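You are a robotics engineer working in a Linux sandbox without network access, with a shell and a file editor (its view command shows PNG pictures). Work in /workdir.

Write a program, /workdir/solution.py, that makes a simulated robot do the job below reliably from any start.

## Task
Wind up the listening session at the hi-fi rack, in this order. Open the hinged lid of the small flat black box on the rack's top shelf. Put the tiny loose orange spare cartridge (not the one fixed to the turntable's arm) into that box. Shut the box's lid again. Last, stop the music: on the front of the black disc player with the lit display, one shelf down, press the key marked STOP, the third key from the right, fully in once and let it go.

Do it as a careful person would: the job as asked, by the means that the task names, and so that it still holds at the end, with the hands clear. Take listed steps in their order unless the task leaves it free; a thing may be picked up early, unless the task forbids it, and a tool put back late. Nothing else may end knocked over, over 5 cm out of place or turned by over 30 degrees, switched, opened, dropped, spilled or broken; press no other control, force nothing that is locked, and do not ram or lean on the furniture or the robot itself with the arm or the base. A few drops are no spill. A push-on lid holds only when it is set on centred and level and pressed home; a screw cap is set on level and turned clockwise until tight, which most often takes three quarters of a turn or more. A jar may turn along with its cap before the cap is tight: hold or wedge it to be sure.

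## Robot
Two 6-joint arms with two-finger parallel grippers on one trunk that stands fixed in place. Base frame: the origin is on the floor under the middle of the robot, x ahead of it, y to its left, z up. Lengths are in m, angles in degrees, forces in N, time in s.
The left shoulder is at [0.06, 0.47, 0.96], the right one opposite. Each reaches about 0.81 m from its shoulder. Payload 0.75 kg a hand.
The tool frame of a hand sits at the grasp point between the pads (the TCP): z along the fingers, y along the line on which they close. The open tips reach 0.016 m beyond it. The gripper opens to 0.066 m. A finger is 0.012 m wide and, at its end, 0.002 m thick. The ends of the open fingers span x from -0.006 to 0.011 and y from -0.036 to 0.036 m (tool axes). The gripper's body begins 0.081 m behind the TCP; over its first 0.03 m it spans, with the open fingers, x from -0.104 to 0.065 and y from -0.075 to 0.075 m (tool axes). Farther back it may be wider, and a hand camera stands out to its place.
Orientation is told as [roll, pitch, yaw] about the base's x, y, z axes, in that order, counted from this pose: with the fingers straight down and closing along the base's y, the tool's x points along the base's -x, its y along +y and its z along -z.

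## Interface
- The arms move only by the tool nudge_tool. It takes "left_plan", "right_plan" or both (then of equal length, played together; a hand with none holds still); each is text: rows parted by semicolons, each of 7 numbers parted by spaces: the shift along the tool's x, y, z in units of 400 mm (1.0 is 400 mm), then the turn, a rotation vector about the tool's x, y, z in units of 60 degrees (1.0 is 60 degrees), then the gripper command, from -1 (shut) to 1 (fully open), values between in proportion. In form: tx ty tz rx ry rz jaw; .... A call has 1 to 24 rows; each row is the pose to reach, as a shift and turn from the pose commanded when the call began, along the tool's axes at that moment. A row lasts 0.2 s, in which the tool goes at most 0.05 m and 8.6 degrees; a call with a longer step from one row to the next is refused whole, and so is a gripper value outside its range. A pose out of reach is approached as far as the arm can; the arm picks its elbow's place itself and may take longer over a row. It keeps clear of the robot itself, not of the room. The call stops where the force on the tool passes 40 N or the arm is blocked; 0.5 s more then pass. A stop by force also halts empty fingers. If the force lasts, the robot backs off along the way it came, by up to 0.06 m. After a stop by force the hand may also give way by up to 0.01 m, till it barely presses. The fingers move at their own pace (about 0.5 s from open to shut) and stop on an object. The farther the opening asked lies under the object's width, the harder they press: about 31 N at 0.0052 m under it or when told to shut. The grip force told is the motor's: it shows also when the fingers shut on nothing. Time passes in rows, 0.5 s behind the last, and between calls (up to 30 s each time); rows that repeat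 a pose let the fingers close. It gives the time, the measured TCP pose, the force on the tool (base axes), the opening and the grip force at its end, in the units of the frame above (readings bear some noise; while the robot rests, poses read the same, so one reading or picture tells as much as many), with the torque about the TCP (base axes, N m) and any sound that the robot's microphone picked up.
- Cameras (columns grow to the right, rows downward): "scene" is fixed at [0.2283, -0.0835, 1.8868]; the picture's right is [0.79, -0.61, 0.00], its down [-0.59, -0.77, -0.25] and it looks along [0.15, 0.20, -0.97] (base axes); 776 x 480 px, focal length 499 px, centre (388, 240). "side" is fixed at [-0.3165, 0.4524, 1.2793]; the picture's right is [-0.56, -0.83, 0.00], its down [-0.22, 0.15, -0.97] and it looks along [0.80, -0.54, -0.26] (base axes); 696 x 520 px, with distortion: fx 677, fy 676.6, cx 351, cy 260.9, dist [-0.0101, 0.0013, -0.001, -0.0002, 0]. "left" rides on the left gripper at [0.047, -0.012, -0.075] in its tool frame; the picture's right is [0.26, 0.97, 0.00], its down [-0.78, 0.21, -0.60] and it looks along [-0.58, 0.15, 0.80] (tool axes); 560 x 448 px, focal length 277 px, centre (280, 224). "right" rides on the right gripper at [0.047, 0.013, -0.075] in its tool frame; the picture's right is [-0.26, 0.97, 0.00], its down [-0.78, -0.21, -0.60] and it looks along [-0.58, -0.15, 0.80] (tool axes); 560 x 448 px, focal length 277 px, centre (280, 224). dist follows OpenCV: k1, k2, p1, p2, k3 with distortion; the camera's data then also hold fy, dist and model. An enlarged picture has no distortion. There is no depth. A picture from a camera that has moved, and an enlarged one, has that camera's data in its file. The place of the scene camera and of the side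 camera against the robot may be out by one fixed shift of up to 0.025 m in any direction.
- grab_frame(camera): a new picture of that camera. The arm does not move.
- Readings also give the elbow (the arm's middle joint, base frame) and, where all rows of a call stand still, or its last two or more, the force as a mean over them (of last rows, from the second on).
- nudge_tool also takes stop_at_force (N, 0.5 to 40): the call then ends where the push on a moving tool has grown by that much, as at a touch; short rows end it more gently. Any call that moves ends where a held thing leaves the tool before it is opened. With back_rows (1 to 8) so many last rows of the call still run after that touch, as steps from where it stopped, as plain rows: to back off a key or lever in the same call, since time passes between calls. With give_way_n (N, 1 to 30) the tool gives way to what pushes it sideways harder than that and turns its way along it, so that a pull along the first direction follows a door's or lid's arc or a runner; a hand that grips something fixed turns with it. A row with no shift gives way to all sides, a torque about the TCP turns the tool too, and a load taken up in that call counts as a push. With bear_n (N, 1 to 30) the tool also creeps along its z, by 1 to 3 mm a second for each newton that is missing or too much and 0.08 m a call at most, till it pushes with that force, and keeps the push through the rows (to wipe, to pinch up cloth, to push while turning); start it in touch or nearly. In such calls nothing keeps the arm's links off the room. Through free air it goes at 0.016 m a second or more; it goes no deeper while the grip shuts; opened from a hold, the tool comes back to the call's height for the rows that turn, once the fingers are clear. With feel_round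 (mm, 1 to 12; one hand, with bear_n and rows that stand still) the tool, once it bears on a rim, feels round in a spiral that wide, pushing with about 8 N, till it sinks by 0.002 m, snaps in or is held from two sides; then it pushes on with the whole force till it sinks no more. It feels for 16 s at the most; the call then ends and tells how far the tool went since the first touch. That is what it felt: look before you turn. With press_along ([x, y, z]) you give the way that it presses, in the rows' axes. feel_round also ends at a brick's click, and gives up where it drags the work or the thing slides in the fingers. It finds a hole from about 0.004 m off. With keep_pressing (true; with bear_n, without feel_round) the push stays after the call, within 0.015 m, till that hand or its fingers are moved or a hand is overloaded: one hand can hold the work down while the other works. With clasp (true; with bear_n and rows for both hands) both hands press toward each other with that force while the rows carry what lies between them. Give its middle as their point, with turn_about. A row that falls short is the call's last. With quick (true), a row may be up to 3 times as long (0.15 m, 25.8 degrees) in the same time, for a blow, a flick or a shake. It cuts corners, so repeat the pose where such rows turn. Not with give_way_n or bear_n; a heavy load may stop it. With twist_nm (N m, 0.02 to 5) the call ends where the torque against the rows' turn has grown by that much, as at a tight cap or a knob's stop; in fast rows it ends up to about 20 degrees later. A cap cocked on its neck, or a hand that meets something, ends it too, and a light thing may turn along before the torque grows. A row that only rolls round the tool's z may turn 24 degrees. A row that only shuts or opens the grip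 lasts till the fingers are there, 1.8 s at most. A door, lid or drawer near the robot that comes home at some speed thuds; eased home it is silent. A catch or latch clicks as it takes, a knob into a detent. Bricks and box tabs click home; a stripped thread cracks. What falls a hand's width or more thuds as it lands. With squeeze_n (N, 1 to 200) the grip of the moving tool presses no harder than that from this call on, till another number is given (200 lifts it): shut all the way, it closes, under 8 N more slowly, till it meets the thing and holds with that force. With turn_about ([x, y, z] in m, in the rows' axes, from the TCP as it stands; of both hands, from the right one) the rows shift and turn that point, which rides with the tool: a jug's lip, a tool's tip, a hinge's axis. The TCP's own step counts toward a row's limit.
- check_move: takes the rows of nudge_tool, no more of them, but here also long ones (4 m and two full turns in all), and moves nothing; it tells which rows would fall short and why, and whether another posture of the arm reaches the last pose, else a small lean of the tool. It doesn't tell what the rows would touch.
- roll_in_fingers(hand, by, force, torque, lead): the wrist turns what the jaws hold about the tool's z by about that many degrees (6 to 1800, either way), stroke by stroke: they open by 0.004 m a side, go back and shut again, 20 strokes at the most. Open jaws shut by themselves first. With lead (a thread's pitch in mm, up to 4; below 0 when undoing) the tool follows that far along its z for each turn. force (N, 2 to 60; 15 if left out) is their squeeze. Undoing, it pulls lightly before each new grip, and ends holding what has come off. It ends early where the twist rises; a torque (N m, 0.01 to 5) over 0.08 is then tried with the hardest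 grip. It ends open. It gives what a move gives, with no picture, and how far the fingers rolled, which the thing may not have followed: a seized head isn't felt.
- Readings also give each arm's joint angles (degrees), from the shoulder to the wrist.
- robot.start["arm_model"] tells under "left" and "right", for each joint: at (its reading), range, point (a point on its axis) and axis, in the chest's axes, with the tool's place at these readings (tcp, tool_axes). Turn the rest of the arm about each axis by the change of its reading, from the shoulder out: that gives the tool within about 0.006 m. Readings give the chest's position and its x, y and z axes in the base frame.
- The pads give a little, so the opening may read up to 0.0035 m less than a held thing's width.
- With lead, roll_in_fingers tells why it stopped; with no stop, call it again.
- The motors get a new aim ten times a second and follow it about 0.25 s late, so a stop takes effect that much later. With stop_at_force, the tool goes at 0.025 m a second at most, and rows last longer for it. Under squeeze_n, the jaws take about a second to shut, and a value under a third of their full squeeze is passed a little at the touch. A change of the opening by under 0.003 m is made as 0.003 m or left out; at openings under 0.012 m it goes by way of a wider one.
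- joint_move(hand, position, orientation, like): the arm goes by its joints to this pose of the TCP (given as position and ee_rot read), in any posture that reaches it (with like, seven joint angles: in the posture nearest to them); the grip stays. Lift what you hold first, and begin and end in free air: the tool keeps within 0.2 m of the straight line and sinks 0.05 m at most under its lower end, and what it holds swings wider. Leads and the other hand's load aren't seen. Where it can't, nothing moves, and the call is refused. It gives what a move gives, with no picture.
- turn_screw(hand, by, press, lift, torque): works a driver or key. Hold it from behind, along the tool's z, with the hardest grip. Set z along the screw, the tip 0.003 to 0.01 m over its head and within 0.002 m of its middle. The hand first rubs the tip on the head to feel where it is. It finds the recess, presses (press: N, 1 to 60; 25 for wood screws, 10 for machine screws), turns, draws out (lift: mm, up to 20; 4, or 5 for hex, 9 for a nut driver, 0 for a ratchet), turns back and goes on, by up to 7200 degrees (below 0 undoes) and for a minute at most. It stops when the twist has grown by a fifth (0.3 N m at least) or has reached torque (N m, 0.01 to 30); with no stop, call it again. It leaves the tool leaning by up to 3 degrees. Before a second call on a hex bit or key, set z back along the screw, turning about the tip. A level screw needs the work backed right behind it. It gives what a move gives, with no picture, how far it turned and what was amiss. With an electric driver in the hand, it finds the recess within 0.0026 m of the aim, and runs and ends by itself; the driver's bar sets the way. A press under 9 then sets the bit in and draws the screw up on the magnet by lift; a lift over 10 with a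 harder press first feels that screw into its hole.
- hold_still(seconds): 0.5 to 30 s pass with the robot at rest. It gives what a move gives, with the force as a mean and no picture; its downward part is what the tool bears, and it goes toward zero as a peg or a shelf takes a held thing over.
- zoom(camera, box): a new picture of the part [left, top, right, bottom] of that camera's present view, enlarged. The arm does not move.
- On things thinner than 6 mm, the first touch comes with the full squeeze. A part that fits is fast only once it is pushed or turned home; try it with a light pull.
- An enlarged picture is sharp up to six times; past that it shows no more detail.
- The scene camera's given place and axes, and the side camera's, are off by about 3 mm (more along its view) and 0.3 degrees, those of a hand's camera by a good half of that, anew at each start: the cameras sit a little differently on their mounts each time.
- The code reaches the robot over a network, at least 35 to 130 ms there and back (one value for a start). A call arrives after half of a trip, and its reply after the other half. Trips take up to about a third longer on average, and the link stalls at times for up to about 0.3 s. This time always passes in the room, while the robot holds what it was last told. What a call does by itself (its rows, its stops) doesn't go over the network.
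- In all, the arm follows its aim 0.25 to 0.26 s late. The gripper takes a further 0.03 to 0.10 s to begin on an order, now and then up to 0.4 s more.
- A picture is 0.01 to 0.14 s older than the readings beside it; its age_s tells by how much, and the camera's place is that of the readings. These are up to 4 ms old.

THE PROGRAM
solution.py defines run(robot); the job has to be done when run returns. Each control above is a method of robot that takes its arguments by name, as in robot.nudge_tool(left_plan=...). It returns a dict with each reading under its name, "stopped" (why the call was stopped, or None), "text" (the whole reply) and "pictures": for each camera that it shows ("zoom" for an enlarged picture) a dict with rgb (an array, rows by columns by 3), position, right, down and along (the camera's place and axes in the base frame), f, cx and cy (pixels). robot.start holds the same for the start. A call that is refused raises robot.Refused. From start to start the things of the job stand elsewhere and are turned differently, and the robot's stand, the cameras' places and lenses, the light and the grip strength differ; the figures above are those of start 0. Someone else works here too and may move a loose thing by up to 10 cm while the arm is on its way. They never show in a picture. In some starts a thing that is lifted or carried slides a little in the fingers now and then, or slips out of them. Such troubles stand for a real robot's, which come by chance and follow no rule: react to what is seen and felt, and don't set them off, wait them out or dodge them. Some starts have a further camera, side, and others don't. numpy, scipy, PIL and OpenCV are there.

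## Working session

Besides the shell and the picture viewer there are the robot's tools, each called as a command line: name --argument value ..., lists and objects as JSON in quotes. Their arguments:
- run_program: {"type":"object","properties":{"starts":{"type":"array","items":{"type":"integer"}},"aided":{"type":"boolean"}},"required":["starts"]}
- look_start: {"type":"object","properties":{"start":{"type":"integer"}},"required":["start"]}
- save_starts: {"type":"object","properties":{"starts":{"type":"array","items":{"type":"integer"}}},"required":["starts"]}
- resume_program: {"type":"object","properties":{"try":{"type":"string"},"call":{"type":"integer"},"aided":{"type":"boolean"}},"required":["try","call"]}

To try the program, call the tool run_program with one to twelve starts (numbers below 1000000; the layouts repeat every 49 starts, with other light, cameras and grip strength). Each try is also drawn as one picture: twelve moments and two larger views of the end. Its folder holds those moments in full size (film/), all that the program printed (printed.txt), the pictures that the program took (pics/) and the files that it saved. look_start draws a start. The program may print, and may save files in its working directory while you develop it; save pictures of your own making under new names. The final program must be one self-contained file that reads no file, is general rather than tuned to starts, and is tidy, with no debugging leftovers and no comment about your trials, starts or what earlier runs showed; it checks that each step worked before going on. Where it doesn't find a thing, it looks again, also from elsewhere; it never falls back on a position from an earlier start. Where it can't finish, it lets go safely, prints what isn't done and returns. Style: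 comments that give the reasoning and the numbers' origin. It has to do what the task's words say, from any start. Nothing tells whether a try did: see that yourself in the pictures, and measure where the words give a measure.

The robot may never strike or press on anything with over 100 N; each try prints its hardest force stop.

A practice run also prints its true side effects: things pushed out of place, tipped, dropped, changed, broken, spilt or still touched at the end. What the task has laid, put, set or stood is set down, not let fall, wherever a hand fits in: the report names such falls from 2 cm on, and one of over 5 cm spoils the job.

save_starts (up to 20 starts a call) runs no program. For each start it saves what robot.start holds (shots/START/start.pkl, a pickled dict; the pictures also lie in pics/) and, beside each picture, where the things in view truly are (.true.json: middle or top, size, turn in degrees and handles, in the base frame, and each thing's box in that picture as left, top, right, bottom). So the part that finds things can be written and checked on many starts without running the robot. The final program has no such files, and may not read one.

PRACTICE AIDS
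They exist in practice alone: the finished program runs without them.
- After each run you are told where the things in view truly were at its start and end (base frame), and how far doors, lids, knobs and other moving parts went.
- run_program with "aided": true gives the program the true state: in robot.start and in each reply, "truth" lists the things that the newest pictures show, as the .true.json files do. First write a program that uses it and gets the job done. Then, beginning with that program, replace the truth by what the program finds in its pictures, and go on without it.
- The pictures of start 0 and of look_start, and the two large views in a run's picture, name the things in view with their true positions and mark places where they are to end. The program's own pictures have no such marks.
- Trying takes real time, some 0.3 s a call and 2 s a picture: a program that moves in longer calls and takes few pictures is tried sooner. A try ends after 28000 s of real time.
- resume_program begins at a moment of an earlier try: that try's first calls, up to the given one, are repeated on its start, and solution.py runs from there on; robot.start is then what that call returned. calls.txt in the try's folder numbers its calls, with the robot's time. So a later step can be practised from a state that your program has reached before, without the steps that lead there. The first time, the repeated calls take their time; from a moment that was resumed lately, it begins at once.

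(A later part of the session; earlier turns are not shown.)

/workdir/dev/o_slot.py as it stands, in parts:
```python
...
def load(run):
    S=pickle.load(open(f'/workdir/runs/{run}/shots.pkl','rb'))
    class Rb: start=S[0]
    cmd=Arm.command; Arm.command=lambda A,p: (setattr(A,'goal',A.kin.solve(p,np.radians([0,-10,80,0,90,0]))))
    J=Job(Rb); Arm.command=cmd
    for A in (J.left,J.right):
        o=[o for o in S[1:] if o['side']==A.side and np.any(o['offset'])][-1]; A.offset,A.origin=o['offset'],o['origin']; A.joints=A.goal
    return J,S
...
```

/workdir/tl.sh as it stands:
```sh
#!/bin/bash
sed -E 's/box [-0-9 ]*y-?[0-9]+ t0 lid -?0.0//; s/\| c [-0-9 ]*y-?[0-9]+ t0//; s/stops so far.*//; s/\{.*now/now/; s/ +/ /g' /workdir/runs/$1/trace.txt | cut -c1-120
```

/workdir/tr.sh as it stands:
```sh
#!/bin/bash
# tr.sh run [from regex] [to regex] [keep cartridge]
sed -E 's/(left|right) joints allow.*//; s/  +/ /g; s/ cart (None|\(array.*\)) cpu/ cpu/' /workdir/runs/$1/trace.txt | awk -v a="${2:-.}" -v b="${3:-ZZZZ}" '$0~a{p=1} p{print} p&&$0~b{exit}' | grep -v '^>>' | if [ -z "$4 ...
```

run_program --starts '[152,165,168,201,214,217,105,100,118,125]' --aided true

```text
start 152: the program ran to its end; ended at 395 s after 198 calls; force stops 0; side effects: none; picture: runs/080_start152/film.png
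truly, at the start (base frame, m): stylus box lid middle [0.388, 0.315, 0.916], turned to -0.0 degrees (shut 0.0, open 105.0); spare cartridge middle [0.307, -0.03, 0.893], turned -90.0 degrees; stylus box middle [0.389, 0.315, 0.899], turned -83.0 degrees; disc player stop key middle [0.348, -0.108, 0.701], slid to -0.0 (shut 0.0, open 0.002); brass weight middle [0.365, 0.186, 0.986], turned -90.0 degrees; fir cone middle [0.401, -0.728, 0.967], turned -96.0 degrees; black turntable start key middle [0.365, -0.161, 0.98], slid to -0.0 (shut 0.0, open 0.002); black turntable speed key middle [0.365, -0.121, 0.98], slid to -0.0 (shut 0.0, open 0.002); record middle [0.54, 0.054, 0.995], turned -90.0 degrees; black turntable platter middle [0.54, 0.054, 0.981], turned to -0.0 degrees (shut 0.0, open 360.0); turntable lid middle [0.521, 0.004, 1.028], turned to -0.0 degrees (shut 0.0, open 75.0); fir cone middle [0.349, -0.855, 0.965], turned 76.0 degrees; black turntable cue lever middle [0.582, -0.176, 0.985], turned to -0.0 degrees (shut 0.0, open 50.0)
truly, at the end (base frame, m): stylus box lid middle [0.396, 0.307, 0.916], turned to -0.0 degrees (shut 0.0, open 105.0); spare cartridge middle [0.384, 0.313, 0.899], turned -11.0 degrees; stylus box middle [0.397, 0.307, 0.899], turned -80.0 degrees; disc player stop key middle [0.348, -0.108, 0.701], slid to -0.0 (shut 0.0, open 0.002); disc player open key middle [0.348, 0.02, 0.701], slid to -0.0 (shut 0.0, open 0.002); disc player play key middle [0.348, -0.03, 0.701], slid to -0.0 (shut 0.0, open 0.002); disc player pause key middle [0.348, -0.07, 0.701], slid to -0.0 (shut 0.0, open 0.002); fir cone middle [0.39, 0.085, 0.791], turned -86.0 degrees; fir cone middle [0.445, 0.012, 0.79], turned -93.0 degrees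; disc player back key middle [0.348, -0.148, 0.701], slid to -0.0 (shut 0.0, open 0.002); disc tray middle [0.441, 0.125, 0.726], slid to 0.0 (shut 0.0, open 0.15); disc player next key middle [0.348, -0.184, 0.701], slid to -0.0 (shut 0.0, open 0.002); disc player middle [0.525, 0.0, 0.698], turned -90.0 degrees; red ornament middle [0.35, -0.249, 0.649], turned -90.0 degrees; black turntable speed key middle [0.365, -0.121, 0.98], slid to -0.0 (shut 0.0, open 0.002); black turntable middle [0.527, 0.004, 0.952], turned -90.0 degrees
truly, parts that move: stylus box lid turns from 0 (shut) to 105 (open) degrees: -0 at the start, -0 to 90.1 on the way, -0 at the end; disc player stop key slides from 0 (shut) to 2 (open) mm: -0 at the start, -0 to 2 on the way, -0 at the end; black turntable start key slides from 0 (shut) to 2 (open) mm: -0 at the start, -0 to -0 on the way, -0 at the end; black turntable speed key slides from 0 (shut) to 2 (open) mm: -0 at the start, -0 to -0 on the way, -0 at the end; black turntable platter turns from 0 (shut) to 360 (open) degrees: -0 at the start, -0 to -0 on the way, 0 at the end; turntable lid turns from 0 (shut) to 75 (open) degrees: -0 at the start, -0 to -0 on the way, -0 at the end; black turntable cue lever turns from 0 (shut) to 50 (open) degrees: -0 at the start, -0 to -0 on the way, -0 at the end; disc tray slides from 0 (shut) to 150 (open) mm: 0 at the start, 0 to 0 on the way, 0 at the end
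Done.

start 165: the program ran to its end; ended at 439 s after 230 calls; force stops 0; side effects: none; picture: runs/080_start165/film.png
truly, at the start (base frame, m): stylus box lid middle [0.329, 0.195, 0.916], turned to -0.0 degrees (shut 0.0, open 105.0); spare cartridge middle [0.304, -0.178, 0.893], turned -159.0 degrees; stylus box middle [0.33, 0.195, 0.899], turned -90.0 degrees; disc player stop key middle [0.348, -0.208, 0.701], slid to -0.0 (shut 0.0, open 0.002); brass weight middle [0.365, 0.086, 0.986], turned -90.0 degrees; black turntable speed key middle [0.365, -0.221, 0.98], slid to -0.0 (shut 0.0, open 0.002); black turntable start key middle [0.365, -0.261, 0.98], slid to -0.0 (shut 0.0, open 0.002); turntable lid middle [0.521, -0.096, 1.028], turned to -0.0 degrees (shut 0.0, open 75.0); record middle [0.54, -0.046, 0.995], turned -90.0 degrees; black turntable platter middle [0.54, -0.046, 0.981], turned to -0.0 degrees (shut 0.0, open 360.0); black turntable middle [0.527, -0.096, 0.952], turned -90.0 degrees; black turntable cue lever middle [0.582, -0.276, 0.985], turned to -0.0 degrees (shut 0.0, open 50.0); black turntable arm tube middle [0.636, -0.246, 1.022], turned to -0.1 degrees (shut 0.0, open 14.0); black turntable tonearm middle [0.643, -0.246, 1.016], turned to -0.0 degrees (shut 0.0, open 51.0); disc player pause key middle [0.348, -0.17, 0.701], slid to -0.0 (shut 0.0, open 0.002)
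truly, at the end (base frame, m): stylus box lid middle [0.358, 0.206, 0.916], turned to -0.0 degrees (shut 0.0, open 105.0); spare cartridge middle [0.349, 0.218, 0.899], turned -32.0 degrees; stylus box middle [0.359, 0.206, 0.899], turned -92.0 degrees; disc player stop key middle [0.348, -0.208, 0.701], slid to -0.0 (shut 0.0, open 0.002); disc player open key middle [0.348, -0.08, 0.701], slid to -0.0 (shut 0.0, open 0.002); disc player play key middle [0.348, -0.13, 0.701], slid to -0.0 (shut 0.0, open 0.002); disc player pause key middle [0.348, -0.17, 0.701], slid to -0.0 (shut 0.0, open 0.002); fir cone middle [0.39, -0.015, 0.791], turned -86.0 degrees; disc tray middle [0.441, 0.025, 0.726], slid to 0.0 (shut 0.0, open 0.15); disc player next key middle [0.348, -0.284, 0.701], slid to -0.0 (shut 0.0, open 0.002); disc player middle [0.525, -0.1, 0.698], turned -90.0 degrees; red ornament middle [0.35, -0.349, 0.649], turned -90.0 degrees; black turntable speed key middle [0.365, -0.221, 0.98], slid to -0.0 (shut 0.0, open 0.002); black turntable middle [0.527, -0.096, 0.952], turned -90.0 degrees; audio converter middle [0.475, -0.102, 0.439], turned -90.0 degrees; black turntable start key middle [0.365, -0.261, 0.98], slid to -0.0 (shut 0.0, open 0.002)
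truly, parts that move: stylus box lid turns from 0 (shut) to 105 (open) degrees: -0 at the start, -0 to 90.1 on the way, -0 at the end; disc player stop key slides from 0 (shut) to 2 (open) mm: -0 at the start, -0 to 2 on the way, -0 at the end; black turntable speed key slides from 0 (shut) to 2 (open) mm: -0 at the start, -0 to -0 on the way, -0 at the end; black turntable start key slides from 0 (shut) to 2 (open) mm: -0 at the start, -0 to -0 on the way, -0 at the end; turntable lid turns from 0 (shut) to 75 (open) degrees: -0 at the start, -0 to -0 on the way, -0 at the end; black turntable platter turns from 0 (shut) to 360 (open) degrees: -0 at the start, -0 to -0 on the way, 0 at the end; black turntable cue lever turns from 0 (shut) to 50 (open) degrees: -0 at the start, -0 to -0 on the way, -0 at the end; black turntable arm tube turns from 0 (shut) to 14 (open) degrees: -0.1 at the start, -0.1 to -0.1 on the way, -0.1 at the end
Done.

start 168: the program ran to its end; ended at 385 s after 184 calls; force stops 6, the hardest at 47 N; side effects: none; picture: runs/080_start168/film.png
truly, at the start (base frame, m): stylus box lid middle [0.329, 0.195, 0.916], turned to -0.0 degrees (shut 0.0, open 105.0); spare cartridge middle [0.304, -0.172, 0.893], turned -166.0 degrees; stylus box middle [0.33, 0.195, 0.899], turned -90.0 degrees; disc player stop key middle [0.348, -0.208, 0.701], slid to -0.0 (shut 0.0, open 0.002); brass weight middle [0.365, 0.086, 0.986], turned -90.0 degrees; black turntable start key middle [0.365, -0.261, 0.98], slid to -0.0 (shut 0.0, open 0.002); black turntable speed key middle [0.365, -0.221, 0.98], slid to -0.0 (shut 0.0, open 0.002); black turntable cue lever middle [0.582, -0.276, 0.985], turned to -0.0 degrees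 (shut 0.0, open 50.0); record middle [0.54, -0.046, 0.995], turned -90.0 degrees; black turntable platter middle [0.54, -0.046, 0.981], turned to -0.0 degrees (shut 0.0, open 360.0); turntable lid middle [0.521, -0.096, 1.028], turned to -0.0 degrees (shut 0.0, open 75.0); fir cone middle [0.401, -0.828, 0.967], turned -96.0 degrees; black turntable arm tube middle [0.636, -0.246, 1.022], turned to -0.1 degrees (shut 0.0, open 14.0); black turntable tonearm middle [0.643, -0.246, 1.016], turned to -0.0 degrees (shut 0.0, open 51.0)
truly, at the end (base frame, m): stylus box lid middle [0.337, 0.191, 0.916], turned to -0.0 degrees (shut 0.0, open 105.0); spare cartridge middle [0.327, 0.205, 0.899], turned -25.0 degrees; stylus box middle [0.338, 0.191, 0.899], turned -85.0 degrees; disc player stop key middle [0.348, -0.208, 0.701], slid to -0.0 (shut 0.0, open 0.002); disc player open key middle [0.348, -0.08, 0.701], slid to -0.0 (shut 0.0, open 0.002); fir cone middle [0.4, -0.19, 0.789], turned -88.0 degrees; disc player back key middle [0.348, -0.248, 0.701], slid to -0.0 (shut 0.0, open 0.002); disc player next key middle [0.348, -0.284, 0.701], slid to -0.0 (shut 0.0, open 0.002); disc player power key middle [0.348, 0.085, 0.675], slid to -0.0 (shut 0.0, open 0.002); black turntable speed key middle [0.365, -0.221, 0.98], slid to -0.0 (shut 0.0, open 0.002); disc tray middle [0.441, 0.025, 0.726], slid to 0.0 (shut 0.0, open 0.15); black turntable start key middle [0.365, -0.261, 0.98], slid to -0.0 (shut 0.0, open 0.002); brass weight middle [0.365, 0.086, 0.986], turned -90.0 degrees; red ornament middle [0.35, -0.349, 0.649], turned -90.0 degrees; disc player middle [0.525, -0.1, 0.698], turned -90.0 degrees; black turntable middle [0.527, -0.096, 0.952],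 turned -90.0 degrees
truly, parts that move: stylus box lid turns from 0 (shut) to 105 (open) degrees: -0 at the start, -0 to 90 on the way, -0 at the end; disc player stop key slides from 0 (shut) to 2 (open) mm: -0 at the start, -0 to -0 on the way, -0 at the end; black turntable start key slides from 0 (shut) to 2 (open) mm: -0 at the start, -0 to -0 on the way, -0 at the end; black turntable speed key slides from 0 (shut) to 2 (open) mm: -0 at the start, -0 to -0 on the way, -0 at the end; black turntable cue lever turns from 0 (shut) to 50 (open) degrees: -0 at the start, -0 to -0 on the way, -0 at the end; black turntable platter turns from 0 (shut) to 360 (open) degrees: -0 at the start, -0 to -0 on the way, 0 at the end; turntable lid turns from 0 (shut) to 75 (open) degrees: -0 at the start, -0 to -0 on the way, -0 at the end; black turntable arm tube turns from 0 (shut) to 14 (open) degrees: -0.1 at the start, -0.1 to -0.1 on the way, -0.1 at the end
Stopped, as the right arm is blocked. Not done: press STOP.

start 201: the program ran to its end; ended at 402 s after 201 calls; force stops 0; side effects: none; picture: runs/080_start201/film.png
truly, at the start (base frame, m): stylus box lid middle [0.388, 0.315, 0.916], turned to -0.0 degrees (shut 0.0, open 105.0); spare cartridge middle [0.307, -0.03, 0.893], turned -90.0 degrees; stylus box middle [0.389, 0.315, 0.899], turned -83.0 degrees; disc player stop key middle [0.348, -0.108, 0.701], slid to -0.0 (shut 0.0, open 0.002); brass weight middle [0.365, 0.186, 0.986], turned -90.0 degrees; fir cone middle [0.401, -0.728, 0.967], turned -96.0 degrees; black turntable start key middle [0.365, -0.161, 0.98], slid to -0.0 (shut 0.0, open 0.002); black turntable speed key middle [0.365, -0.121, 0.98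], slid to -0.0 (shut 0.0, open 0.002); fir cone middle [0.349, -0.855, 0.965], turned 76.0 degrees; black turntable cue lever middle [0.582, -0.176, 0.985], turned to -0.0 degrees (shut 0.0, open 50.0)
truly, at the end (base frame, m): stylus box lid middle [0.395, 0.308, 0.916], turned to -0.0 degrees (shut 0.0, open 105.0); spare cartridge middle [0.38, 0.317, 0.899], turned -9.0 degrees; stylus box middle [0.396, 0.308, 0.899], turned -80.0 degrees; disc player stop key middle [0.348, -0.108, 0.701], slid to -0.0 (shut 0.0, open 0.002); disc player open key middle [0.348, 0.02, 0.701], slid to -0.0 (shut 0.0, open 0.002); disc player play key middle [0.348, -0.03, 0.701], slid to -0.0 (shut 0.0, open 0.002); disc player pause key middle [0.348, -0.07, 0.701], slid to -0.0 (shut 0.0, open 0.002); fir cone middle [0.39, 0.085, 0.791], turned -86.0 degrees; fir cone middle [0.4, -0.09, 0.789], turned -88.0 degrees; disc player back key middle [0.348, -0.148, 0.701], slid to -0.0 (shut 0.0, open 0.002); fir cone middle [0.445, 0.012, 0.79], turned -93.0 degrees; disc tray middle [0.441, 0.125, 0.726], slid to 0.0 (shut 0.0, open 0.15); disc player next key middle [0.348, -0.184, 0.701], slid to -0.0 (shut 0.0, open 0.002); disc player middle [0.525, 0.0, 0.698], turned -90.0 degrees; red ornament middle [0.35, -0.249, 0.649], turned -90.0 degrees; black turntable speed key middle [0.365, -0.121, 0.98], slid to -0.0 (shut 0.0, open 0.002)
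truly, parts that move: stylus box lid turns from 0 (shut) to 105 (open) degrees: -0 at the start, -0 to 90 on the way, -0 at the end; disc player stop key slides from 0 (shut) to 2 (open) mm: -0 at the start, -0 to 2 on the way, -0 at the end; black turntable start key slides from 0 (shut) to 2 (open) mm: -0 at the start, -0 to -0 on the way, -0 at the end; black turntable speed key slides from 0 (shut) to 2 (open) mm: -0 at the start, -0 to -0 on the way, -0 at the end; black turntable cue lever turns from 0 (shut) to 50 (open) degrees: -0 at the start, -0 to -0 on the way, -0 at the end; turntable lid turns from 0 (shut) to 75 (open) degrees: -0 at the start, -0 to -0 on the way, -0 at the end; black turntable platter turns from 0 (shut) to 360 (open) degrees: -0 at the start, -0 to -0 on the way, 0 at the end; disc tray slides from 0 (shut) to 150 (open) mm: 0 at the start, 0 to 0 on the way, 0 at the end
Done.

start 214: the program ran to its end; ended at 406 s after 199 calls; force stops 0; side effects: none; picture: runs/080_start214/film.png
truly, at the start (base frame, m): stylus box lid middle [0.329, 0.195, 0.916], turned to -0.0 degrees (shut 0.0, open 105.0); spare cartridge middle [0.304, -0.178, 0.893], turned -159.0 degrees; stylus box middle [0.33, 0.195, 0.899], turned -90.0 degrees; disc player stop key middle [0.348, -0.208, 0.701], slid to -0.0 (shut 0.0, open 0.002); brass weight middle [0.365, 0.086, 0.986], turned -90.0 degrees; black turntable start key middle [0.365, -0.261, 0.98], slid to -0.0 (shut 0.0, open 0.002); black turntable speed key middle [0.365, -0.221, 0.98], slid to -0.0 (shut 0.0, open 0.002); black turntable cue lever middle [0.582, -0.276, 0.985], turned to -0.0 degrees (shut 0.0, open 50.0); record middle [0.54, -0.046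, 0.995], turned -90.0 degrees; fir cone middle [0.401, -0.828, 0.967], turned -96.0 degrees; black turntable platter middle [0.54, -0.046, 0.981], turned to -0.0 degrees (shut 0.0, open 360.0); black turntable arm tube middle [0.636, -0.246, 1.022], turned to -0.1 degrees (shut 0.0, open 14.0); turntable lid middle [0.521, -0.096, 1.028], turned to -0.0 degrees (shut 0.0, open 75.0); black turntable tonearm middle [0.643, -0.246, 1.016], turned to -0.0 degrees (shut 0.0, open 51.0)
truly, at the end (base frame, m): stylus box lid middle [0.335, 0.191, 0.916], turned to -0.0 degrees (shut 0.0, open 105.0); spare cartridge middle [0.327, 0.205, 0.899], turned -29.0 degrees; stylus box middle [0.336, 0.191, 0.899], turned -88.0 degrees; disc player stop key middle [0.348, -0.208, 0.701], slid to -0.0 (shut 0.0, open 0.002); disc player open key middle [0.348, -0.08, 0.701], slid to -0.0 (shut 0.0, open 0.002); disc player play key middle [0.348, -0.13, 0.701], slid to -0.0 (shut 0.0, open 0.002); disc player pause key middle [0.348, -0.17, 0.701], slid to -0.0 (shut 0.0, open 0.002); fir cone middle [0.39, -0.015, 0.791], turned -86.0 degrees; fir cone middle [0.4, -0.19, 0.789], turned -88.0 degrees; fir cone middle [0.445, -0.088, 0.79], turned -93.0 degrees; disc player back key middle [0.348, -0.248, 0.701], slid to -0.0 (shut 0.0, open 0.002); disc tray middle [0.441, 0.025, 0.726], slid to 0.0 (shut 0.0, open 0.15); disc player power key middle [0.348, 0.085, 0.675], slid to -0.0 (shut 0.0, open 0.002); disc player next key middle [0.348, -0.284, 0.701], slid to -0.0 (shut 0.0, open 0.002); disc player middle [0.525, -0.1, 0.698], turned -90.0 degrees; red ornament middle [0.35, -0.349, 0.649], turned -90.0 degrees
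truly, parts that move: stylus box lid turns from 0 (shut) to 105 (open) degrees: -0 at the start, -0 to 90 on the way, -0 at the end; disc player stop key slides from 0 (shut) to 2 (open) mm: -0 at the start, -0 to 2 on the way, -0 at the end; black turntable start key slides from 0 (shut) to 2 (open) mm: -0 at the start, -0 to -0 on the way, -0 at the end; black turntable speed key slides from 0 (shut) to 2 (open) mm: -0 at the start, -0 to -0 on the way, -0 at the end; black turntable cue lever turns from 0 (shut) to 50 (open) degrees: -0 at the start, -0 to -0 on the way, -0 at the end; black turntable platter turns from 0 (shut) to 360 (open) degrees: -0 at the start, -0 to -0 on the way, 0 at the end; black turntable arm tube turns from 0 (shut) to 14 (open) degrees: -0.1 at the start, -0.1 to -0.1 on the way, -0.1 at the end; turntable lid turns from 0 (shut) to 75 (open) degrees: -0 at the start, -0 to -0 on the way, -0 at the end
Done.

start 217: the program ran to its end; ended at 408 s after 204 calls; force stops 0; side effects: none; picture: runs/080_start217/film.png
truly, at the start (base frame, m): stylus box lid middle [0.329, 0.195, 0.916], turned to -0.0 degrees (shut 0.0, open 105.0); spare cartridge middle [0.304, -0.172, 0.893], turned -166.0 degrees; stylus box middle [0.33, 0.195, 0.899], turned -90.0 degrees; disc player stop key middle [0.348, -0.208, 0.701], slid to -0.0 (shut 0.0, open 0.002); brass weight middle [0.365, 0.086, 0.986], turned -90.0 degrees; black turntable start key middle [0.365, -0.261, 0.98], slid to -0.0 (shut 0.0, open 0.002); black turntable speed key middle [0.365, -0.221, 0.98], slid to -0.0 (shut 0.0, open 0.002); black turntable cue lever middle [0.582, -0.276, 0.985], turned to -0.0 degrees (shut 0.0, open 50.0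); fir cone middle [0.401, -0.828, 0.967], turned -96.0 degrees; record middle [0.54, -0.046, 0.995], turned -90.0 degrees; black turntable platter middle [0.54, -0.046, 0.981], turned to -0.0 degrees (shut 0.0, open 360.0); black turntable arm tube middle [0.636, -0.246, 1.022], turned to -0.1 degrees (shut 0.0, open 14.0); black turntable tonearm middle [0.643, -0.246, 1.016], turned to -0.0 degrees (shut 0.0, open 51.0); turntable lid middle [0.521, -0.096, 1.028], turned to -0.0 degrees (shut 0.0, open 75.0)
truly, at the end (base frame, m): stylus box lid middle [0.362, 0.186, 0.916], turned to -0.0 degrees (shut 0.0, open 105.0); spare cartridge middle [0.348, 0.191, 0.899], turned -32.0 degrees; stylus box middle [0.363, 0.186, 0.899], turned -92.0 degrees; disc player stop key middle [0.348, -0.208, 0.701], slid to -0.0 (shut 0.0, open 0.002); disc player open key middle [0.348, -0.08, 0.701], slid to -0.0 (shut 0.0, open 0.002); disc player play key middle [0.348, -0.13, 0.701], slid to -0.0 (shut 0.0, open 0.002); disc player pause key middle [0.348, -0.17, 0.701], slid to -0.0 (shut 0.0, open 0.002); fir cone middle [0.39, -0.015, 0.791], turned -86.0 degrees; fir cone middle [0.4, -0.19, 0.789], turned -88.0 degrees; disc player back key middle [0.348, -0.248, 0.701], slid to -0.0 (shut 0.0, open 0.002); fir cone middle [0.445, -0.088, 0.79], turned -93.0 degrees; disc tray middle [0.441, 0.025, 0.726], slid to 0.0 (shut 0.0, open 0.15); disc player power key middle [0.348, 0.085, 0.675], slid to -0.0 (shut 0.0, open 0.002); disc player next key middle [0.348, -0.284, 0.701], slid to -0.0 (shut 0.0, open 0.002); disc player middle [0.525, -0.1, 0.698], turned -90.0 degrees; red ornament middle [0.35, -0.349, 0.649], turned -90.0 degrees
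truly, parts that move: stylus box lid turns from 0 (shut) to 105 (open) degrees: -0 at the start, -0 to 90.1 on the way, -0 at the end; disc player stop key slides from 0 (shut) to 2 (open) mm: -0 at the start, -0 to 2 on the way, -0 at the end; black turntable start key slides from 0 (shut) to 2 (open) mm: -0 at the start, -0 to -0 on the way, -0 at the end; black turntable speed key slides from 0 (shut) to 2 (open) mm: -0 at the start, -0 to -0 on the way, -0 at the end; black turntable cue lever turns from 0 (shut) to 50 (open) degrees: -0 at the start, -0 to -0 on the way, -0 at the end; black turntable platter turns from 0 (shut) to 360 (open) degrees: -0 at the start, -0 to -0 on the way, 0 at the end; black turntable arm tube turns from 0 (shut) to 14 (open) degrees: -0.1 at the start, -0.1 to -0.1 on the way, -0.1 at the end; black turntable tonearm turns from 0 (shut) to 51 (open) degrees: -0 at the start, -0 to -0 on the way, -0 at the end
Done.

start 105: the program ran to its end; ended at 370 s after 170 calls; force stops 0; side effects: none; picture: runs/080_start105/film.png
truly, at the start (base frame, m): stylus box lid middle [0.41, 0.159, 0.916], turned to -0.0 degrees (shut 0.0, open 105.0); spare cartridge middle [0.357, -0.18, 0.893], turned -90.0 degrees; stylus box middle [0.411, 0.159, 0.899], turned -103.0 degrees; disc player stop key middle [0.398, -0.258, 0.701], slid to -0.0 (shut 0.0, open 0.002); brass weight middle [0.415, 0.036, 0.986], turned -90.0 degrees; black turntable speed key middle [0.415, -0.271, 0.98], slid to -0.0 (shut 0.0, open 0.002); black turntable start key middle [0.415, -0.311, 0.98], slid to -0.0 (shut 0.0, open 0.002); turntable lid middle [0.571, -0.146, 1.028], turned to -0.0 degrees (shut 0.0, open 75.0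); record middle [0.59, -0.096, 0.995], turned -90.0 degrees; black turntable platter middle [0.59, -0.096, 0.981], turned to -0.0 degrees (shut 0.0, open 360.0); black turntable middle [0.577, -0.146, 0.952], turned -90.0 degrees; fir cone middle [0.45, -0.24, 0.789], turned -88.0 degrees; black turntable cue lever middle [0.632, -0.326, 0.985], turned to -0.0 degrees (shut 0.0, open 50.0)
truly, at the end (base frame, m): stylus box lid middle [0.411, 0.162, 0.916], turned to -0.0 degrees (shut 0.0, open 105.0); spare cartridge middle [0.41, 0.174, 0.899], turned -48.0 degrees; stylus box middle [0.412, 0.162, 0.899], turned -105.0 degrees; disc player stop key middle [0.398, -0.258, 0.701], slid to -0.0 (shut 0.0, open 0.002); black turntable start key middle [0.415, -0.311, 0.98], slid to -0.0 (shut 0.0, open 0.002); black turntable speed key middle [0.415, -0.271, 0.98], slid to -0.0 (shut 0.0, open 0.002)
truly, parts that move: stylus box lid turns from 0 (shut) to 105 (open) degrees: -0 at the start, -0 to 90 on the way, -0 at the end; disc player stop key slides from 0 (shut) to 2 (open) mm: -0 at the start, -0 to 2 on the way, -0 at the end; black turntable speed key slides from 0 (shut) to 2 (open) mm: -0 at the start, -0 to -0 on the way, -0 at the end; black turntable start key slides from 0 (shut) to 2 (open) mm: -0 at the start, -0 to -0 on the way, -0 at the end; turntable lid turns from 0 (shut) to 75 (open) degrees: -0 at the start, -0 to -0 on the way, -0 at the end; black turntable platter turns from 0 (shut) to 360 (open) degrees: -0 at the start, -0 to -0 on the way, 0 at the end; black turntable cue lever turns from 0 (shut) to 50 (open) degrees: -0 at the start, -0 to -0 on the way, -0 at the end; disc tray slides from 0 (shut) to 150 (open) mm: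 0 at the start, 0 to 0 on the way, 0 at the end
Done.

start 100: the program ran to its end; ended at 384 s after 177 calls; force stops 0; side effects: none; picture: runs/080_start100/film.png
truly, at the start (base frame, m): stylus box lid middle [0.392, 0.167, 0.916], turned to -0.0 degrees (shut 0.0, open 105.0); spare cartridge middle [0.357, -0.18, 0.893], turned -90.0 degrees; stylus box middle [0.391, 0.167, 0.899], turned 85.0 degrees; disc player stop key middle [0.398, -0.258, 0.701], slid to -0.0 (shut 0.0, open 0.002); brass weight middle [0.415, 0.036, 0.986], turned -90.0 degrees; black turntable speed key middle [0.415, -0.271, 0.98], slid to -0.0 (shut 0.0, open 0.002); black turntable start key middle [0.415, -0.311, 0.98], slid to -0.0 (shut 0.0, open 0.002); turntable lid middle [0.571, -0.146, 1.028], turned to -0.0 degrees (shut 0.0, open 75.0); record middle [0.59, -0.096, 0.995], turned -90.0 degrees; black turntable platter middle [0.59, -0.096, 0.981], turned to -0.0 degrees (shut 0.0, open 360.0); black turntable middle [0.577, -0.146, 0.952], turned -90.0 degrees; fir cone middle [0.45, -0.24, 0.789], turned -88.0 degrees
truly, at the end (base frame, m): stylus box lid middle [0.396, 0.171, 0.916], turned to -0.0 degrees (shut 0.0, open 105.0); spare cartridge middle [0.404, 0.157, 0.899], turned 160.0 degrees; stylus box middle [0.395, 0.171, 0.899], turned 89.0 degrees; disc player stop key middle [0.398, -0.258, 0.701], slid to -0.0 (shut 0.0, open 0.002); black turntable start key middle [0.415, -0.311, 0.98], slid to -0.0 (shut 0.0, open 0.002); black turntable speed key middle [0.415, -0.271, 0.98], slid to -0.0 (shut 0.0, open 0.002)
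truly, parts that move: stylus box lid turns from 0 (shut) to 105 (open) degrees: -0 at the start, -0 to 90 on the way, -0 at the end; disc player stop key slides from 0 (shut) to 2 (open) mm: -0 at the start, -0 to 2 on the way, -0 at the end; black turntable speed key slides from 0 (shut) to 2 (open) mm: -0 at the start, -0 to -0 on the way, -0 at the end; black turntable start key slides from 0 (shut) to 2 (open) mm: -0 at the start, -0 to -0 on the way, -0 at the end; turntable lid turns from 0 (shut) to 75 (open) degrees: -0 at the start, -0 to -0 on the way, -0 at the end; black turntable platter turns from 0 (shut) to 360 (open) degrees: -0 at the start, -0 to -0 on the way, 0 at the end; disc player open key slides from 0 (shut) to 2 (open) mm: -0 at the start, -0 to -0 on the way, -0 at the end; disc tray slides from 0 (shut) to 150 (open) mm: 0 at the start, 0 to 0 on the way, 0 at the end
Done.

start 118: the program ran to its end; ended at 362 s after 176 calls; force stops 0; side effects: none; picture: runs/080_start118/film.png
truly, at the start (base frame, m): stylus box lid middle [0.432, 0.35, 0.916], turned to -0.0 degrees (shut 0.0, open 105.0); spare cartridge middle [0.354, -0.031, 0.893], turned -168.0 degrees; stylus box middle [0.431, 0.35, 0.899], turned 83.0 degrees; disc player stop key middle [0.398, -0.058, 0.701], slid to -0.0 (shut 0.0, open 0.002); brass weight middle [0.415, 0.236, 0.986], turned -90.0 degrees; fir cone middle [0.451, -0.678, 0.967], turned -96.0 degrees; record middle [0.59, 0.104, 0.995], turned -90.0 degrees; black turntable platter middle [0.59, 0.104, 0.981], turned to -0.0 degrees (shut 0.0, open 360.0); turntable lid middle [0.571, 0.054, 1.028], turned to -0.0 degrees (shut 0.0, open 75.0); fir cone middle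 [0.399, -0.805, 0.965], turned 76.0 degrees; black turntable start key middle [0.415, -0.111, 0.98], slid to -0.0 (shut 0.0, open 0.002); black turntable middle [0.577, 0.054, 0.952], turned -90.0 degrees; black turntable speed key middle [0.415, -0.071, 0.98], slid to -0.0 (shut 0.0, open 0.002)
truly, at the end (base frame, m): stylus box lid middle [0.438, 0.35, 0.916], turned to -0.0 degrees (shut 0.0, open 105.0); spare cartridge middle [0.448, 0.342, 0.899], turned 65.0 degrees; stylus box middle [0.437, 0.35, 0.899], turned 83.0 degrees; disc player stop key middle [0.398, -0.058, 0.701], slid to -0.0 (shut 0.0, open 0.002); fir cone middle [0.451, -0.678, 0.967], turned -96.0 degrees; brass weight middle [0.415, 0.236, 0.986], turned -90.0 degrees; fir cone middle [0.399, -0.805, 0.965], turned 76.0 degrees
truly, parts that move: stylus box lid turns from 0 (shut) to 105 (open) degrees: -0 at the start, -0 to 90 on the way, -0 at the end; disc player stop key slides from 0 (shut) to 2 (open) mm: -0 at the start, -0 to 2 on the way, -0 at the end; black turntable platter turns from 0 (shut) to 360 (open) degrees: -0 at the start, -0 to -0 on the way, 0 at the end; turntable lid turns from 0 (shut) to 75 (open) degrees: -0 at the start, -0 to -0 on the way, -0 at the end; black turntable start key slides from 0 (shut) to 2 (open) mm: -0 at the start, -0 to -0 on the way, -0 at the end; black turntable speed key slides from 0 (shut) to 2 (open) mm: -0 at the start, -0 to -0 on the way, -0 at the end; disc tray slides from 0 (shut) to 150 (open) mm: 0 at the start, 0 to 0 on the way, 0 at the end; disc player open key slides from 0 (shut) to 2 (open) mm: -0 at the start, -0 to -0 on the way, -0 at the end
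Done.

start 125: the program ran to its end; ended at 373 s after 190 calls; force stops 7, the hardest at 40 N; side effects: none; picture: runs/080_start125/film.png
truly, at the start (base frame, m): stylus box lid middle [0.533, 0.257, 0.916], turned to -0.0 degrees (shut 0.0, open 105.0); spare cartridge middle [0.507, -0.08, 0.893], turned -90.0 degrees; stylus box middle [0.532, 0.257, 0.899], turned 101.0 degrees; disc player stop key middle [0.548, -0.158, 0.701], slid to -0.0 (shut 0.0, open 0.002); black turntable start key middle [0.565, -0.211, 0.98], slid to -0.0 (shut 0.0, open 0.002); black turntable speed key middle [0.565, -0.171, 0.98], slid to -0.0 (shut 0.0, open 0.002)
truly, at the end (base frame, m): stylus box lid middle [0.564, 0.251, 0.916], turned to -0.0 degrees (shut 0.0, open 105.0); spare cartridge middle [0.577, 0.251, 0.899], turned 176.0 degrees; stylus box middle [0.563, 0.251, 0.899], turned 106.0 degrees; disc player stop key middle [0.548, -0.158, 0.701], slid to -0.0 (shut 0.0, open 0.002)
truly, parts that move: stylus box lid turns from 0 (shut) to 105 (open) degrees: -0 at the start, -0 to 90 on the way, -0 at the end; disc player stop key slides from 0 (shut) to 2 (open) mm: -0 at the start, -0 to 2 on the way, -0 at the end; black turntable start key slides from 0 (shut) to 2 (open) mm: -0 at the start, -0 to -0 on the way, -0 at the end; black turntable speed key slides from 0 (shut) to 2 (open) mm: -0 at the start, -0 to -0 on the way, -0 at the end; black turntable platter turns from 0 (shut) to 360 (open) degrees: -0 at the start, -0 to -0 on the way, 0 at the end; turntable lid turns from 0 (shut) to 75 (open) degrees: -0 at the start, -0 to -0 on the way, -0 at the end; disc tray slides from 0 (shut) to 150 (open) mm: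 0 at the start, 0 to 0 on the way, 0 at the end; disc player open key slides from 0 (shut) to 2 (open) mm: -0 at the start, -0 to -0 on the way, -0 at the end
Done.
```

```bash
cd /workdir; ./sm.sh 080 | sed -E 's/seek_box h.*crack/crack/' | cut -c1-330; ./tr.sh 080_start168 ">> press_stop" | sed -E 's/\| box[^h]*lid -?0.0//; s/stops so far.*//; s/\(right hand\): the force on the tool//' | tail -32
```

```text
== 080_start100 [10.  -3.5 -5.5] Done.
crack 122/3.4 get_under+ raise(54,67,90) pick- pick+ carry lower(54,67,27) press(57,64,0) h(57,64,-89) h(3,77,-132) h(48,85,-156) h(17,77,179) press_key+
== 080_start105 [-1. -4. -5.] Done.
crack 122/3.2 get_under+ raise(54,67,90) pick+ carry lower(54,67,27) press(56,65,0) h(56,65,-90) h(0,77,-51) h(44,79,-28) h(34,68,-15) press_key+
== 080_start118 [ 3.   3.5 -3. ] Done.
crack 119/3.4 get_under+ raise(54,67,90) pick+ carry lower(54,66,27) press(56,64,0) h(56,64,-90) h(5,77,-130) h(51,86,-152) h(61,63,-172) h(59,56,173) press_key+
== 080_start125 [-7.5 -1.  -0.5] Done.
crack 118/3.2 get_under+ raise(46,67,90) pick+ carry !sweep_li !sweep_li !sweep_li !sweep_li !sweep_li !sweep_li !!FAILED the left arm can't follow its path lower_lid:1185 !sweep_li lower(45,68,25) press(46,67,0) h(46,67,-90) h(-1,76,-130) h(46,84,-150) h(35,57,-164) press_key+
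== 080_start152 [-2.   1.  -3.5] Done.
crack 117/3.4 get_under+ raise(59,67,90) pick+ carry lower(59,67,26) press(61,65,0) h(61,65,-90) h(5,75,-44) h(52,74,-3) h(69,63,10) press_key+
== 080_start165 [ 5.   0.5 -7.5]
[ 4.  3. -4.]
[ 0.   4.5 -1.5] Done.
crack 117/3.9 get_under+ raise(56,67,90) pick- pick+ carry lower(56,67,27) press(59,64,0) h(59,64,-90) h(1,76,-50) h(47,77,-17) h(31,62,-2) press_key+
== 080_start168 [ 0.   0.  -4.5] Stopped, as the right arm is blocked. Not done: press STOP.
crack 122/3.4 get_under+ raise(61,67,90) pick+ carry lower(62,67,27) press(64,65,0) h(64,65,-90) h(2,77,-49) h(50,76,-12) h(10,47,5) !withdraw !withdraw !!FAILED the right arm is blocked withdraw:929 !press_st !press_st !!FAILED the right arm is blocked press_stop:1358 !withdraw !withdraw !!FAILED the right arm is blocked withdr
== 080_start201 [-2.  1. -4.] Done.
crack 117/3.4 get_under+ raise(54,67,90) pick+ carry lower(54,67,26) press(56,65,0) h(56,65,-89) h(2,72,-47) h(51,72,-6) h(68,64,10) press_key+
== 080_start214 [-0.5  3.5 -3. ] Done.
crack 119/3.4 get_under+ raise(50,67,90) pick+ carry lower(51,67,26) press(55,62,0) h(55,62,-90) h(2,76,-51) h(49,73,-12) h(8,47,2) press_key+
== 080_start217 [-3.  4. -3.] Done.
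crack 117/3.4 get_under+ raise(60,67,90) pick+ carry lower(60,67,26) press(62,65,0) h(62,65,-90) h(1,76,-50) h(46,76,-18) h(35,42,-2) press_key+
thread:1375 r n4 t336 tip -89 -237 -45 h1 d71 g0 f 0 2 6  
thread:1375 r n4 t337 tip -89 -238 -58 h0 d71 g0 f 0 0 5  
thread:1375 r n4 t339 tip -88 -237 -69 h1 d71 g0 f 0 2 6  
thread:1375 r n4 t340 tip -88 -237 -81 h0 d71 g0 f 0 2 5  
thread:1375 r n4 t342 tip -90 -237 -93 h1 d72 g0 f 0 2 4  
thread:1375 r n4 t343 tip -92 -237 -105 h0 d73 g0 f -4 -11 5  
thread:1375 r n4 t345 tip -103 -236 -115 h4 d79 g0 f -4 -8 5  
thread:1375 r n4 t346 tip -111 -236 -123 h4 d84 g0 f -4 -12 3  
thread:1375 r n4 t348 tip -118 -236 -130 h75 d89 g0 f -5 -13 3  
thread:1375 r n4 t349 tip -126 -236 -137 h173 d85 g0 f -5 -10 4  
thread:1375 r n4 t350 tip -132 -236 -141 h176 d80 g0 f -5 -11 3  
thread:1375 r n4 t352 tip -135 -237 -139 h178 d74 g0 f -6 -12 3  
thread:1375 r n4 t353 tip -124 -236 -142 h178 d75 g0 f -4 -7 5  
thread:1375 r n4 t355 tip -109 -235 -145 h176 d79 g0 f -1 -1 2  
thread:1375 r n4 t356 tip -91 -237 -147 h177 d84 g0 f 0 1 -4  
thread:1375 r n4 t358 tip -84 -239 -150 h178 d86 g0 f 0 -3 -3  STOP out of reach 
back_out:1396 r n12 t363 tip -132 -235 -130 h176 d73 g0 f 8 13 -8  
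withdraw:929 l n2 t364 tip -76 336 296 h6 d82 g57 f -4 0 -1  
withdraw:929 r n38 t366 tip -132 -239 -107 h176 d71 g0 f 0 -1 -1  STOP stopped in row 3  passed its limit 
withdraw:929 r n38 t368 tip -133 -242 -107 h179 d71 g0 f -1 0 0  STOP stopped in row 3  passed its limit 
FAILED the right arm is blocked withdraw:929
<< withdraw box [ 6. 48. 0.] 5 lid 0 cpu 0.4
press_sto:1356 l n2 t369 tip -75 336 296 h6 d82 g57 f 0 2 0  
press_sto:1358 r n11 t378 tip -133 -250 -109 h-170 d72 g0 f 0 -1 -1  STOP stopped in row 3  passed its limit 
press_sto:1358 r n10 t380 tip -133 -255 -110 h-163 d73 g0 f 0 -1 -2  STOP stopped in row 3  passed its limit 
FAILED the right arm is blocked press_stop:1358
withdraw:929 l n2 t381 tip -79 336 296 h6 d82 g57 f 8 0 8  
withdraw:929 r n38 t383 tip -139 -258 -105 h-164 d70 g0 f 0 0 -1  STOP stopped in row 3  passed its limit 
withdraw:929 r n24 t385 tip -141 -249 -103 h-170 d70 g0 f -1 -2 -2  STOP stopped in row 3  passed its limit 
FAILED the right arm is blocked withdraw:929
<< withdraw box [ 6. 48. 0.] 5 lid 0 cpu 0.6
<< give_up box [ 6. 48. 0.] 5 lid 0 cpu 0.6
```

```bash
cd /workdir && grep -n -B1 "STOP stopped" runs/080_start125/trace.txt | cut -c1-170; for s in 152 165 201 214 217; do echo $s $(grep -c "STOP out of reach" runs/080_start$s/trace.txt) $(grep "CAL right" runs/080_start$s/trace.txt); done;  grep "CAL right" runs/080_start168/trace.txt
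```

```text
107-sweep_lid:1202   l n10 t201 tip 47 24 182 h-88 d58 g0 f -27 7 -12 | box 45 68 13 y-90 t0 lid 77.5 | c 48 81 13 y-110 t0 
108:sweep_lid:1203   l n4  t203 tip 47 13 159 h-90 d58 g0 f 11 -3 3 | box 45 68 13 y-90 t0 lid 77.5 | c 48 81 13 y-110 t0 STOP stopped in row 4 (left hand): the force on 
109:sweep_lid:1203   l n2  t205 tip 46 12 163 h-90 d58 g0 f -23 8 -12 | box 45 68 13 y-90 t0 lid 77.5 | c 48 81 13 y-110 t0 STOP stopped in row 2 (left hand): the force o
110:sweep_lid:1203   l n2  t207 tip 45 13 169 h-89 d58 g0 f 2 -1 3 | box 45 68 13 y-90 t0 lid 77.5 | c 48 81 13 y-110 t0 STOP stopped in row 2 (left hand): the force on t
111:sweep_lid:1205   l n27 t209 tip 44 12 159 h-91 d58 g0 f -24 5 -11 | box 45 68 13 y-90 t0 lid 77.5 | c 48 81 13 y-110 t0 STOP stopped in row 3 (left hand): the force o
112:sweep_lid:1205   l n27 t211 tip 45 12 157 h-90 d58 g0 f -6 1 -1 | box 45 68 13 y-90 t0 lid 77.5 | c 48 81 13 y-110 t0 STOP stopped in row 4 (left hand): the force on 
113:sweep_lid:1205   l n27 t214 tip 44 10 150 h-90 d58 g0 f -11 3 -5 | box 45 68 13 y-90 t0 lid 77.5 | c 48 81 13 y-110 t0 STOP stopped in row 5 (left hand): the force on
--
122-sweep_lid:1203   l n4  t225 tip 44 12 174 h-89 d58 g0 f 21 -5 11 | box 45 68 13 y-90 t0 lid 77.5 | c 48 81 13 y-110 t0 stops so far: 6, the hardest at 40 N
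123:sweep_lid:1205   l n27 t227 tip 44 9 158 h-90 d58 g0 f -28 8 -13 | box 45 68 13 y-90 t0 lid 77.5 | c 48 81 13 y-110 t0 STOP stopped in row 4 (left hand): the force on
152 3 CAL right 6 [ 0.65 -0.05 -0.05 -2.3 1.51 -1.2 ] [-6. 1.5 0. ] 0.23983841196804592
165 5 CAL right 6 [ 0.53 -0.13 -0.13 -2.17 1.14 2.19] [-3.5 9.5 -1. ] 0.15804298795556976
201 5 CAL right 6 [ 0.62 0. 0. -2.35 1.59 -1.18] [-5. -4. 1.] 0.2648701399743064
214 5 CAL right 6 [ 0.74 0. 0. -1.97 1.05 2.38] [-5. 0.5 -3. ] 0.24536698641292376
217 4 CAL right 6 [-0.31 0.13 0.13 0.6 0.44 1.27] [-1.5 2.5 -4.5] 0.29094095353286303
CAL right 6 [-0.21  0.07  0.07  0.61  0.58  1.25] [-2.   0.5 -2. ] 0.2514521895674429
```

```bash
cd /workdir && grep -n -i "refus" runs/080_start168/calls.txt | cut -c1-400; ./tr.sh 080_start125 ">> shut_lid" ">> press_lid" | sed -E 's/stops so far.*//; s/\(left hand\): the force on the tool passed its limit//' | cut -c1-130; python3 - <<'PY'
import pickle,glob,numpy as np
for d in sorted(glob.glob('runs/0[6-8]*_start*')):
    try: M=pickle.load(open(d+'/moves.pkl','rb')); S=pickle.load(open(d+'/shots.pkl','rb'))
    except: continue
    m=[x for x in M if x[1].startswith('sweep_lid')]
    if m and S[0]['origin'][0]>0.45: print(d[5:],S[0]['origin'][:2].round(2),'elbow min',[int(np.degrees(x[3][1:,2].min())) for x in m][:9],'stops',sum(bool(x[5]) for x in m))
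PY
```

```text
sweep_lid:1202 l n17 t193 tip 44 26 172 h-89 d58 g32 f -33 9 -15 | box 46 67 13 y-90 t0 lid 90.0 
sweep_lid:1203 l n4 t194 tip 44 16 164 h-89 d58 g32 f 22 -6 10 | box 46 67 13 y-90 t0 lid 90.0 
sweep_lid:1205 l n16 t198 tip 45 48 153 h-90 d51 g32 f -30 5 -10 | box 45 68 13 y-90 t0 lid 77.5 
sweep_lid:1202 l n10 t201 tip 47 24 182 h-88 d58 g0 f -27 7 -12 | box 45 68 13 y-90 t0 lid 77.5 
sweep_lid:1203 l n4 t203 tip 47 13 159 h-90 d58 g0 f 11 -3 3 | box 45 68 13 y-90 t0 lid 77.5 STOP stopped in row 4  a 
sweep_lid:1203 l n2 t205 tip 46 12 163 h-90 d58 g0 f -23 8 -12 | box 45 68 13 y-90 t0 lid 77.5 STOP stopped in row 2  a 
sweep_lid:1203 l n2 t207 tip 45 13 169 h-89 d58 g0 f 2 -1 3 | box 45 68 13 y-90 t0 lid 77.5 STOP stopped in row 2  a 
sweep_lid:1205 l n27 t209 tip 44 12 159 h-91 d58 g0 f -24 5 -11 | box 45 68 13 y-90 t0 lid 77.5 STOP stopped in row 3  a 
sweep_lid:1205 l n27 t211 tip 45 12 157 h-90 d58 g0 f -6 1 -1 | box 45 68 13 y-90 t0 lid 77.5 STOP stopped in row 4  a 
sweep_lid:1205 l n27 t214 tip 44 10 150 h-90 d58 g0 f -11 3 -5 | box 45 68 13 y-90 t0 lid 77.5 STOP stopped in row 5  a 
FAILED the left arm can't follow its path lower_lid:1185
withdraw:929 l n19 t218 tip -273 285 291 h-15 d82 g0 f 10 0 12 | box 45 68 13 y-90 t0 lid 77.5 
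withdraw:929 r n2 t219 tip -269 -675 297 h4 d82 g65 f 0 -2 7 | box 45 68 13 y-90 t0 lid 77.5 
<< withdraw box [45. 67. -0.] -90 lid 73 cpu 0.1
sweep_lid:1202 l n20 t224 tip 43 22 181 h-89 d57 g0 f -17 5 -5 | box 45 68 13 y-90 t0 lid 77.5 
sweep_lid:1203 l n4 t225 tip 44 12 174 h-89 d58 g0 f 21 -5 11 | box 45 68 13 y-90 t0 lid 77.5 
sweep_lid:1205 l n27 t227 tip 44 9 158 h-90 d58 g0 f -28 8 -13 | box 45 68 13 y-90 t0 lid 77.5 STOP stopped in row 4  a 
sweep_lid:1205 l n27 t233 tip 44 86 86 h-89 d28 g0 f 5 -1 5 | box 45 68 13 y-90 t0 lid 25.9 
lower_lid:1185 l n7 t235 tip 44 130 114 h-89 d28 g0 f -2 -2 -9 | box 45 68 13 y-90 t0 lid 25.2 
<< lower_lid box [45. 67. -0.] -90 lid 28 cpu 0.2
060_start49 [0.48 0.19] elbow min [54, 55, 58, 52, 53, 56] stops 0
060_start52 [0.48 0.24] elbow min [51, 53, 55, 49, 50, 53] stops 0
060_start53 [0.48 0.14] elbow min [49, 50, 51, 45, 46, 48] stops 0
060_start55 [0.53 0.24] elbow min [25, 28, 32, 43, 51, 53] stops 0
070_start59 [0.48 0.19] elbow min [50, 52, 54, 46, 49, 52] stops 0
070_start60 [0.48 0.19] elbow min [52, 53, 55, 47, 50, 53] stops 0
070_start61 [0.48 0.19] elbow min [53, 55, 57, 46, 52, 55] stops 0
070_start63 [0.48 0.19] elbow min [53, 54, 56, 50, 51, 54] stops 0
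070_start64 [0.48 0.24] elbow min [58, 59, 62, 55, 57, 59] stops 0
070_start65 [0.53 0.24] elbow min [48, 49, 52, 45, 47, 50] stops 0
070_start66 [0.48 0.24] elbow min [60, 61, 63, 57, 59, 62] stops 0
070_start71 [0.53 0.19] elbow min [33, 35, 37, 28, 30, 34] stops 0
076_start114 [0.53 0.24] elbow min [47, 49, 51, 45, 47, 49] stops 0
076_start74 [0.53 0.14] elbow min [38, 40, 42, 35, 37, 39] stops 0
076_start76 [0.53 0.19] elbow min [26, 28, 28, 29, 32, 31, 25, 27, 27] stops 8
076_start77 [0.48 0.14] elbow min [38, 39, 41, 33, 34, 37] stops 0
076_start78 [0.53 0.14] elbow min [34, 35, 38, 31, 33, 36] stops 0
076_start98 [0.48 0.19] elbow min [54, 55, 58, 51, 53, 55] stops 0
080_start125 [0.53 0.19] elbow min [30, 32, 37, 24, 27, 29, 29, 30, 30] stops 7
```

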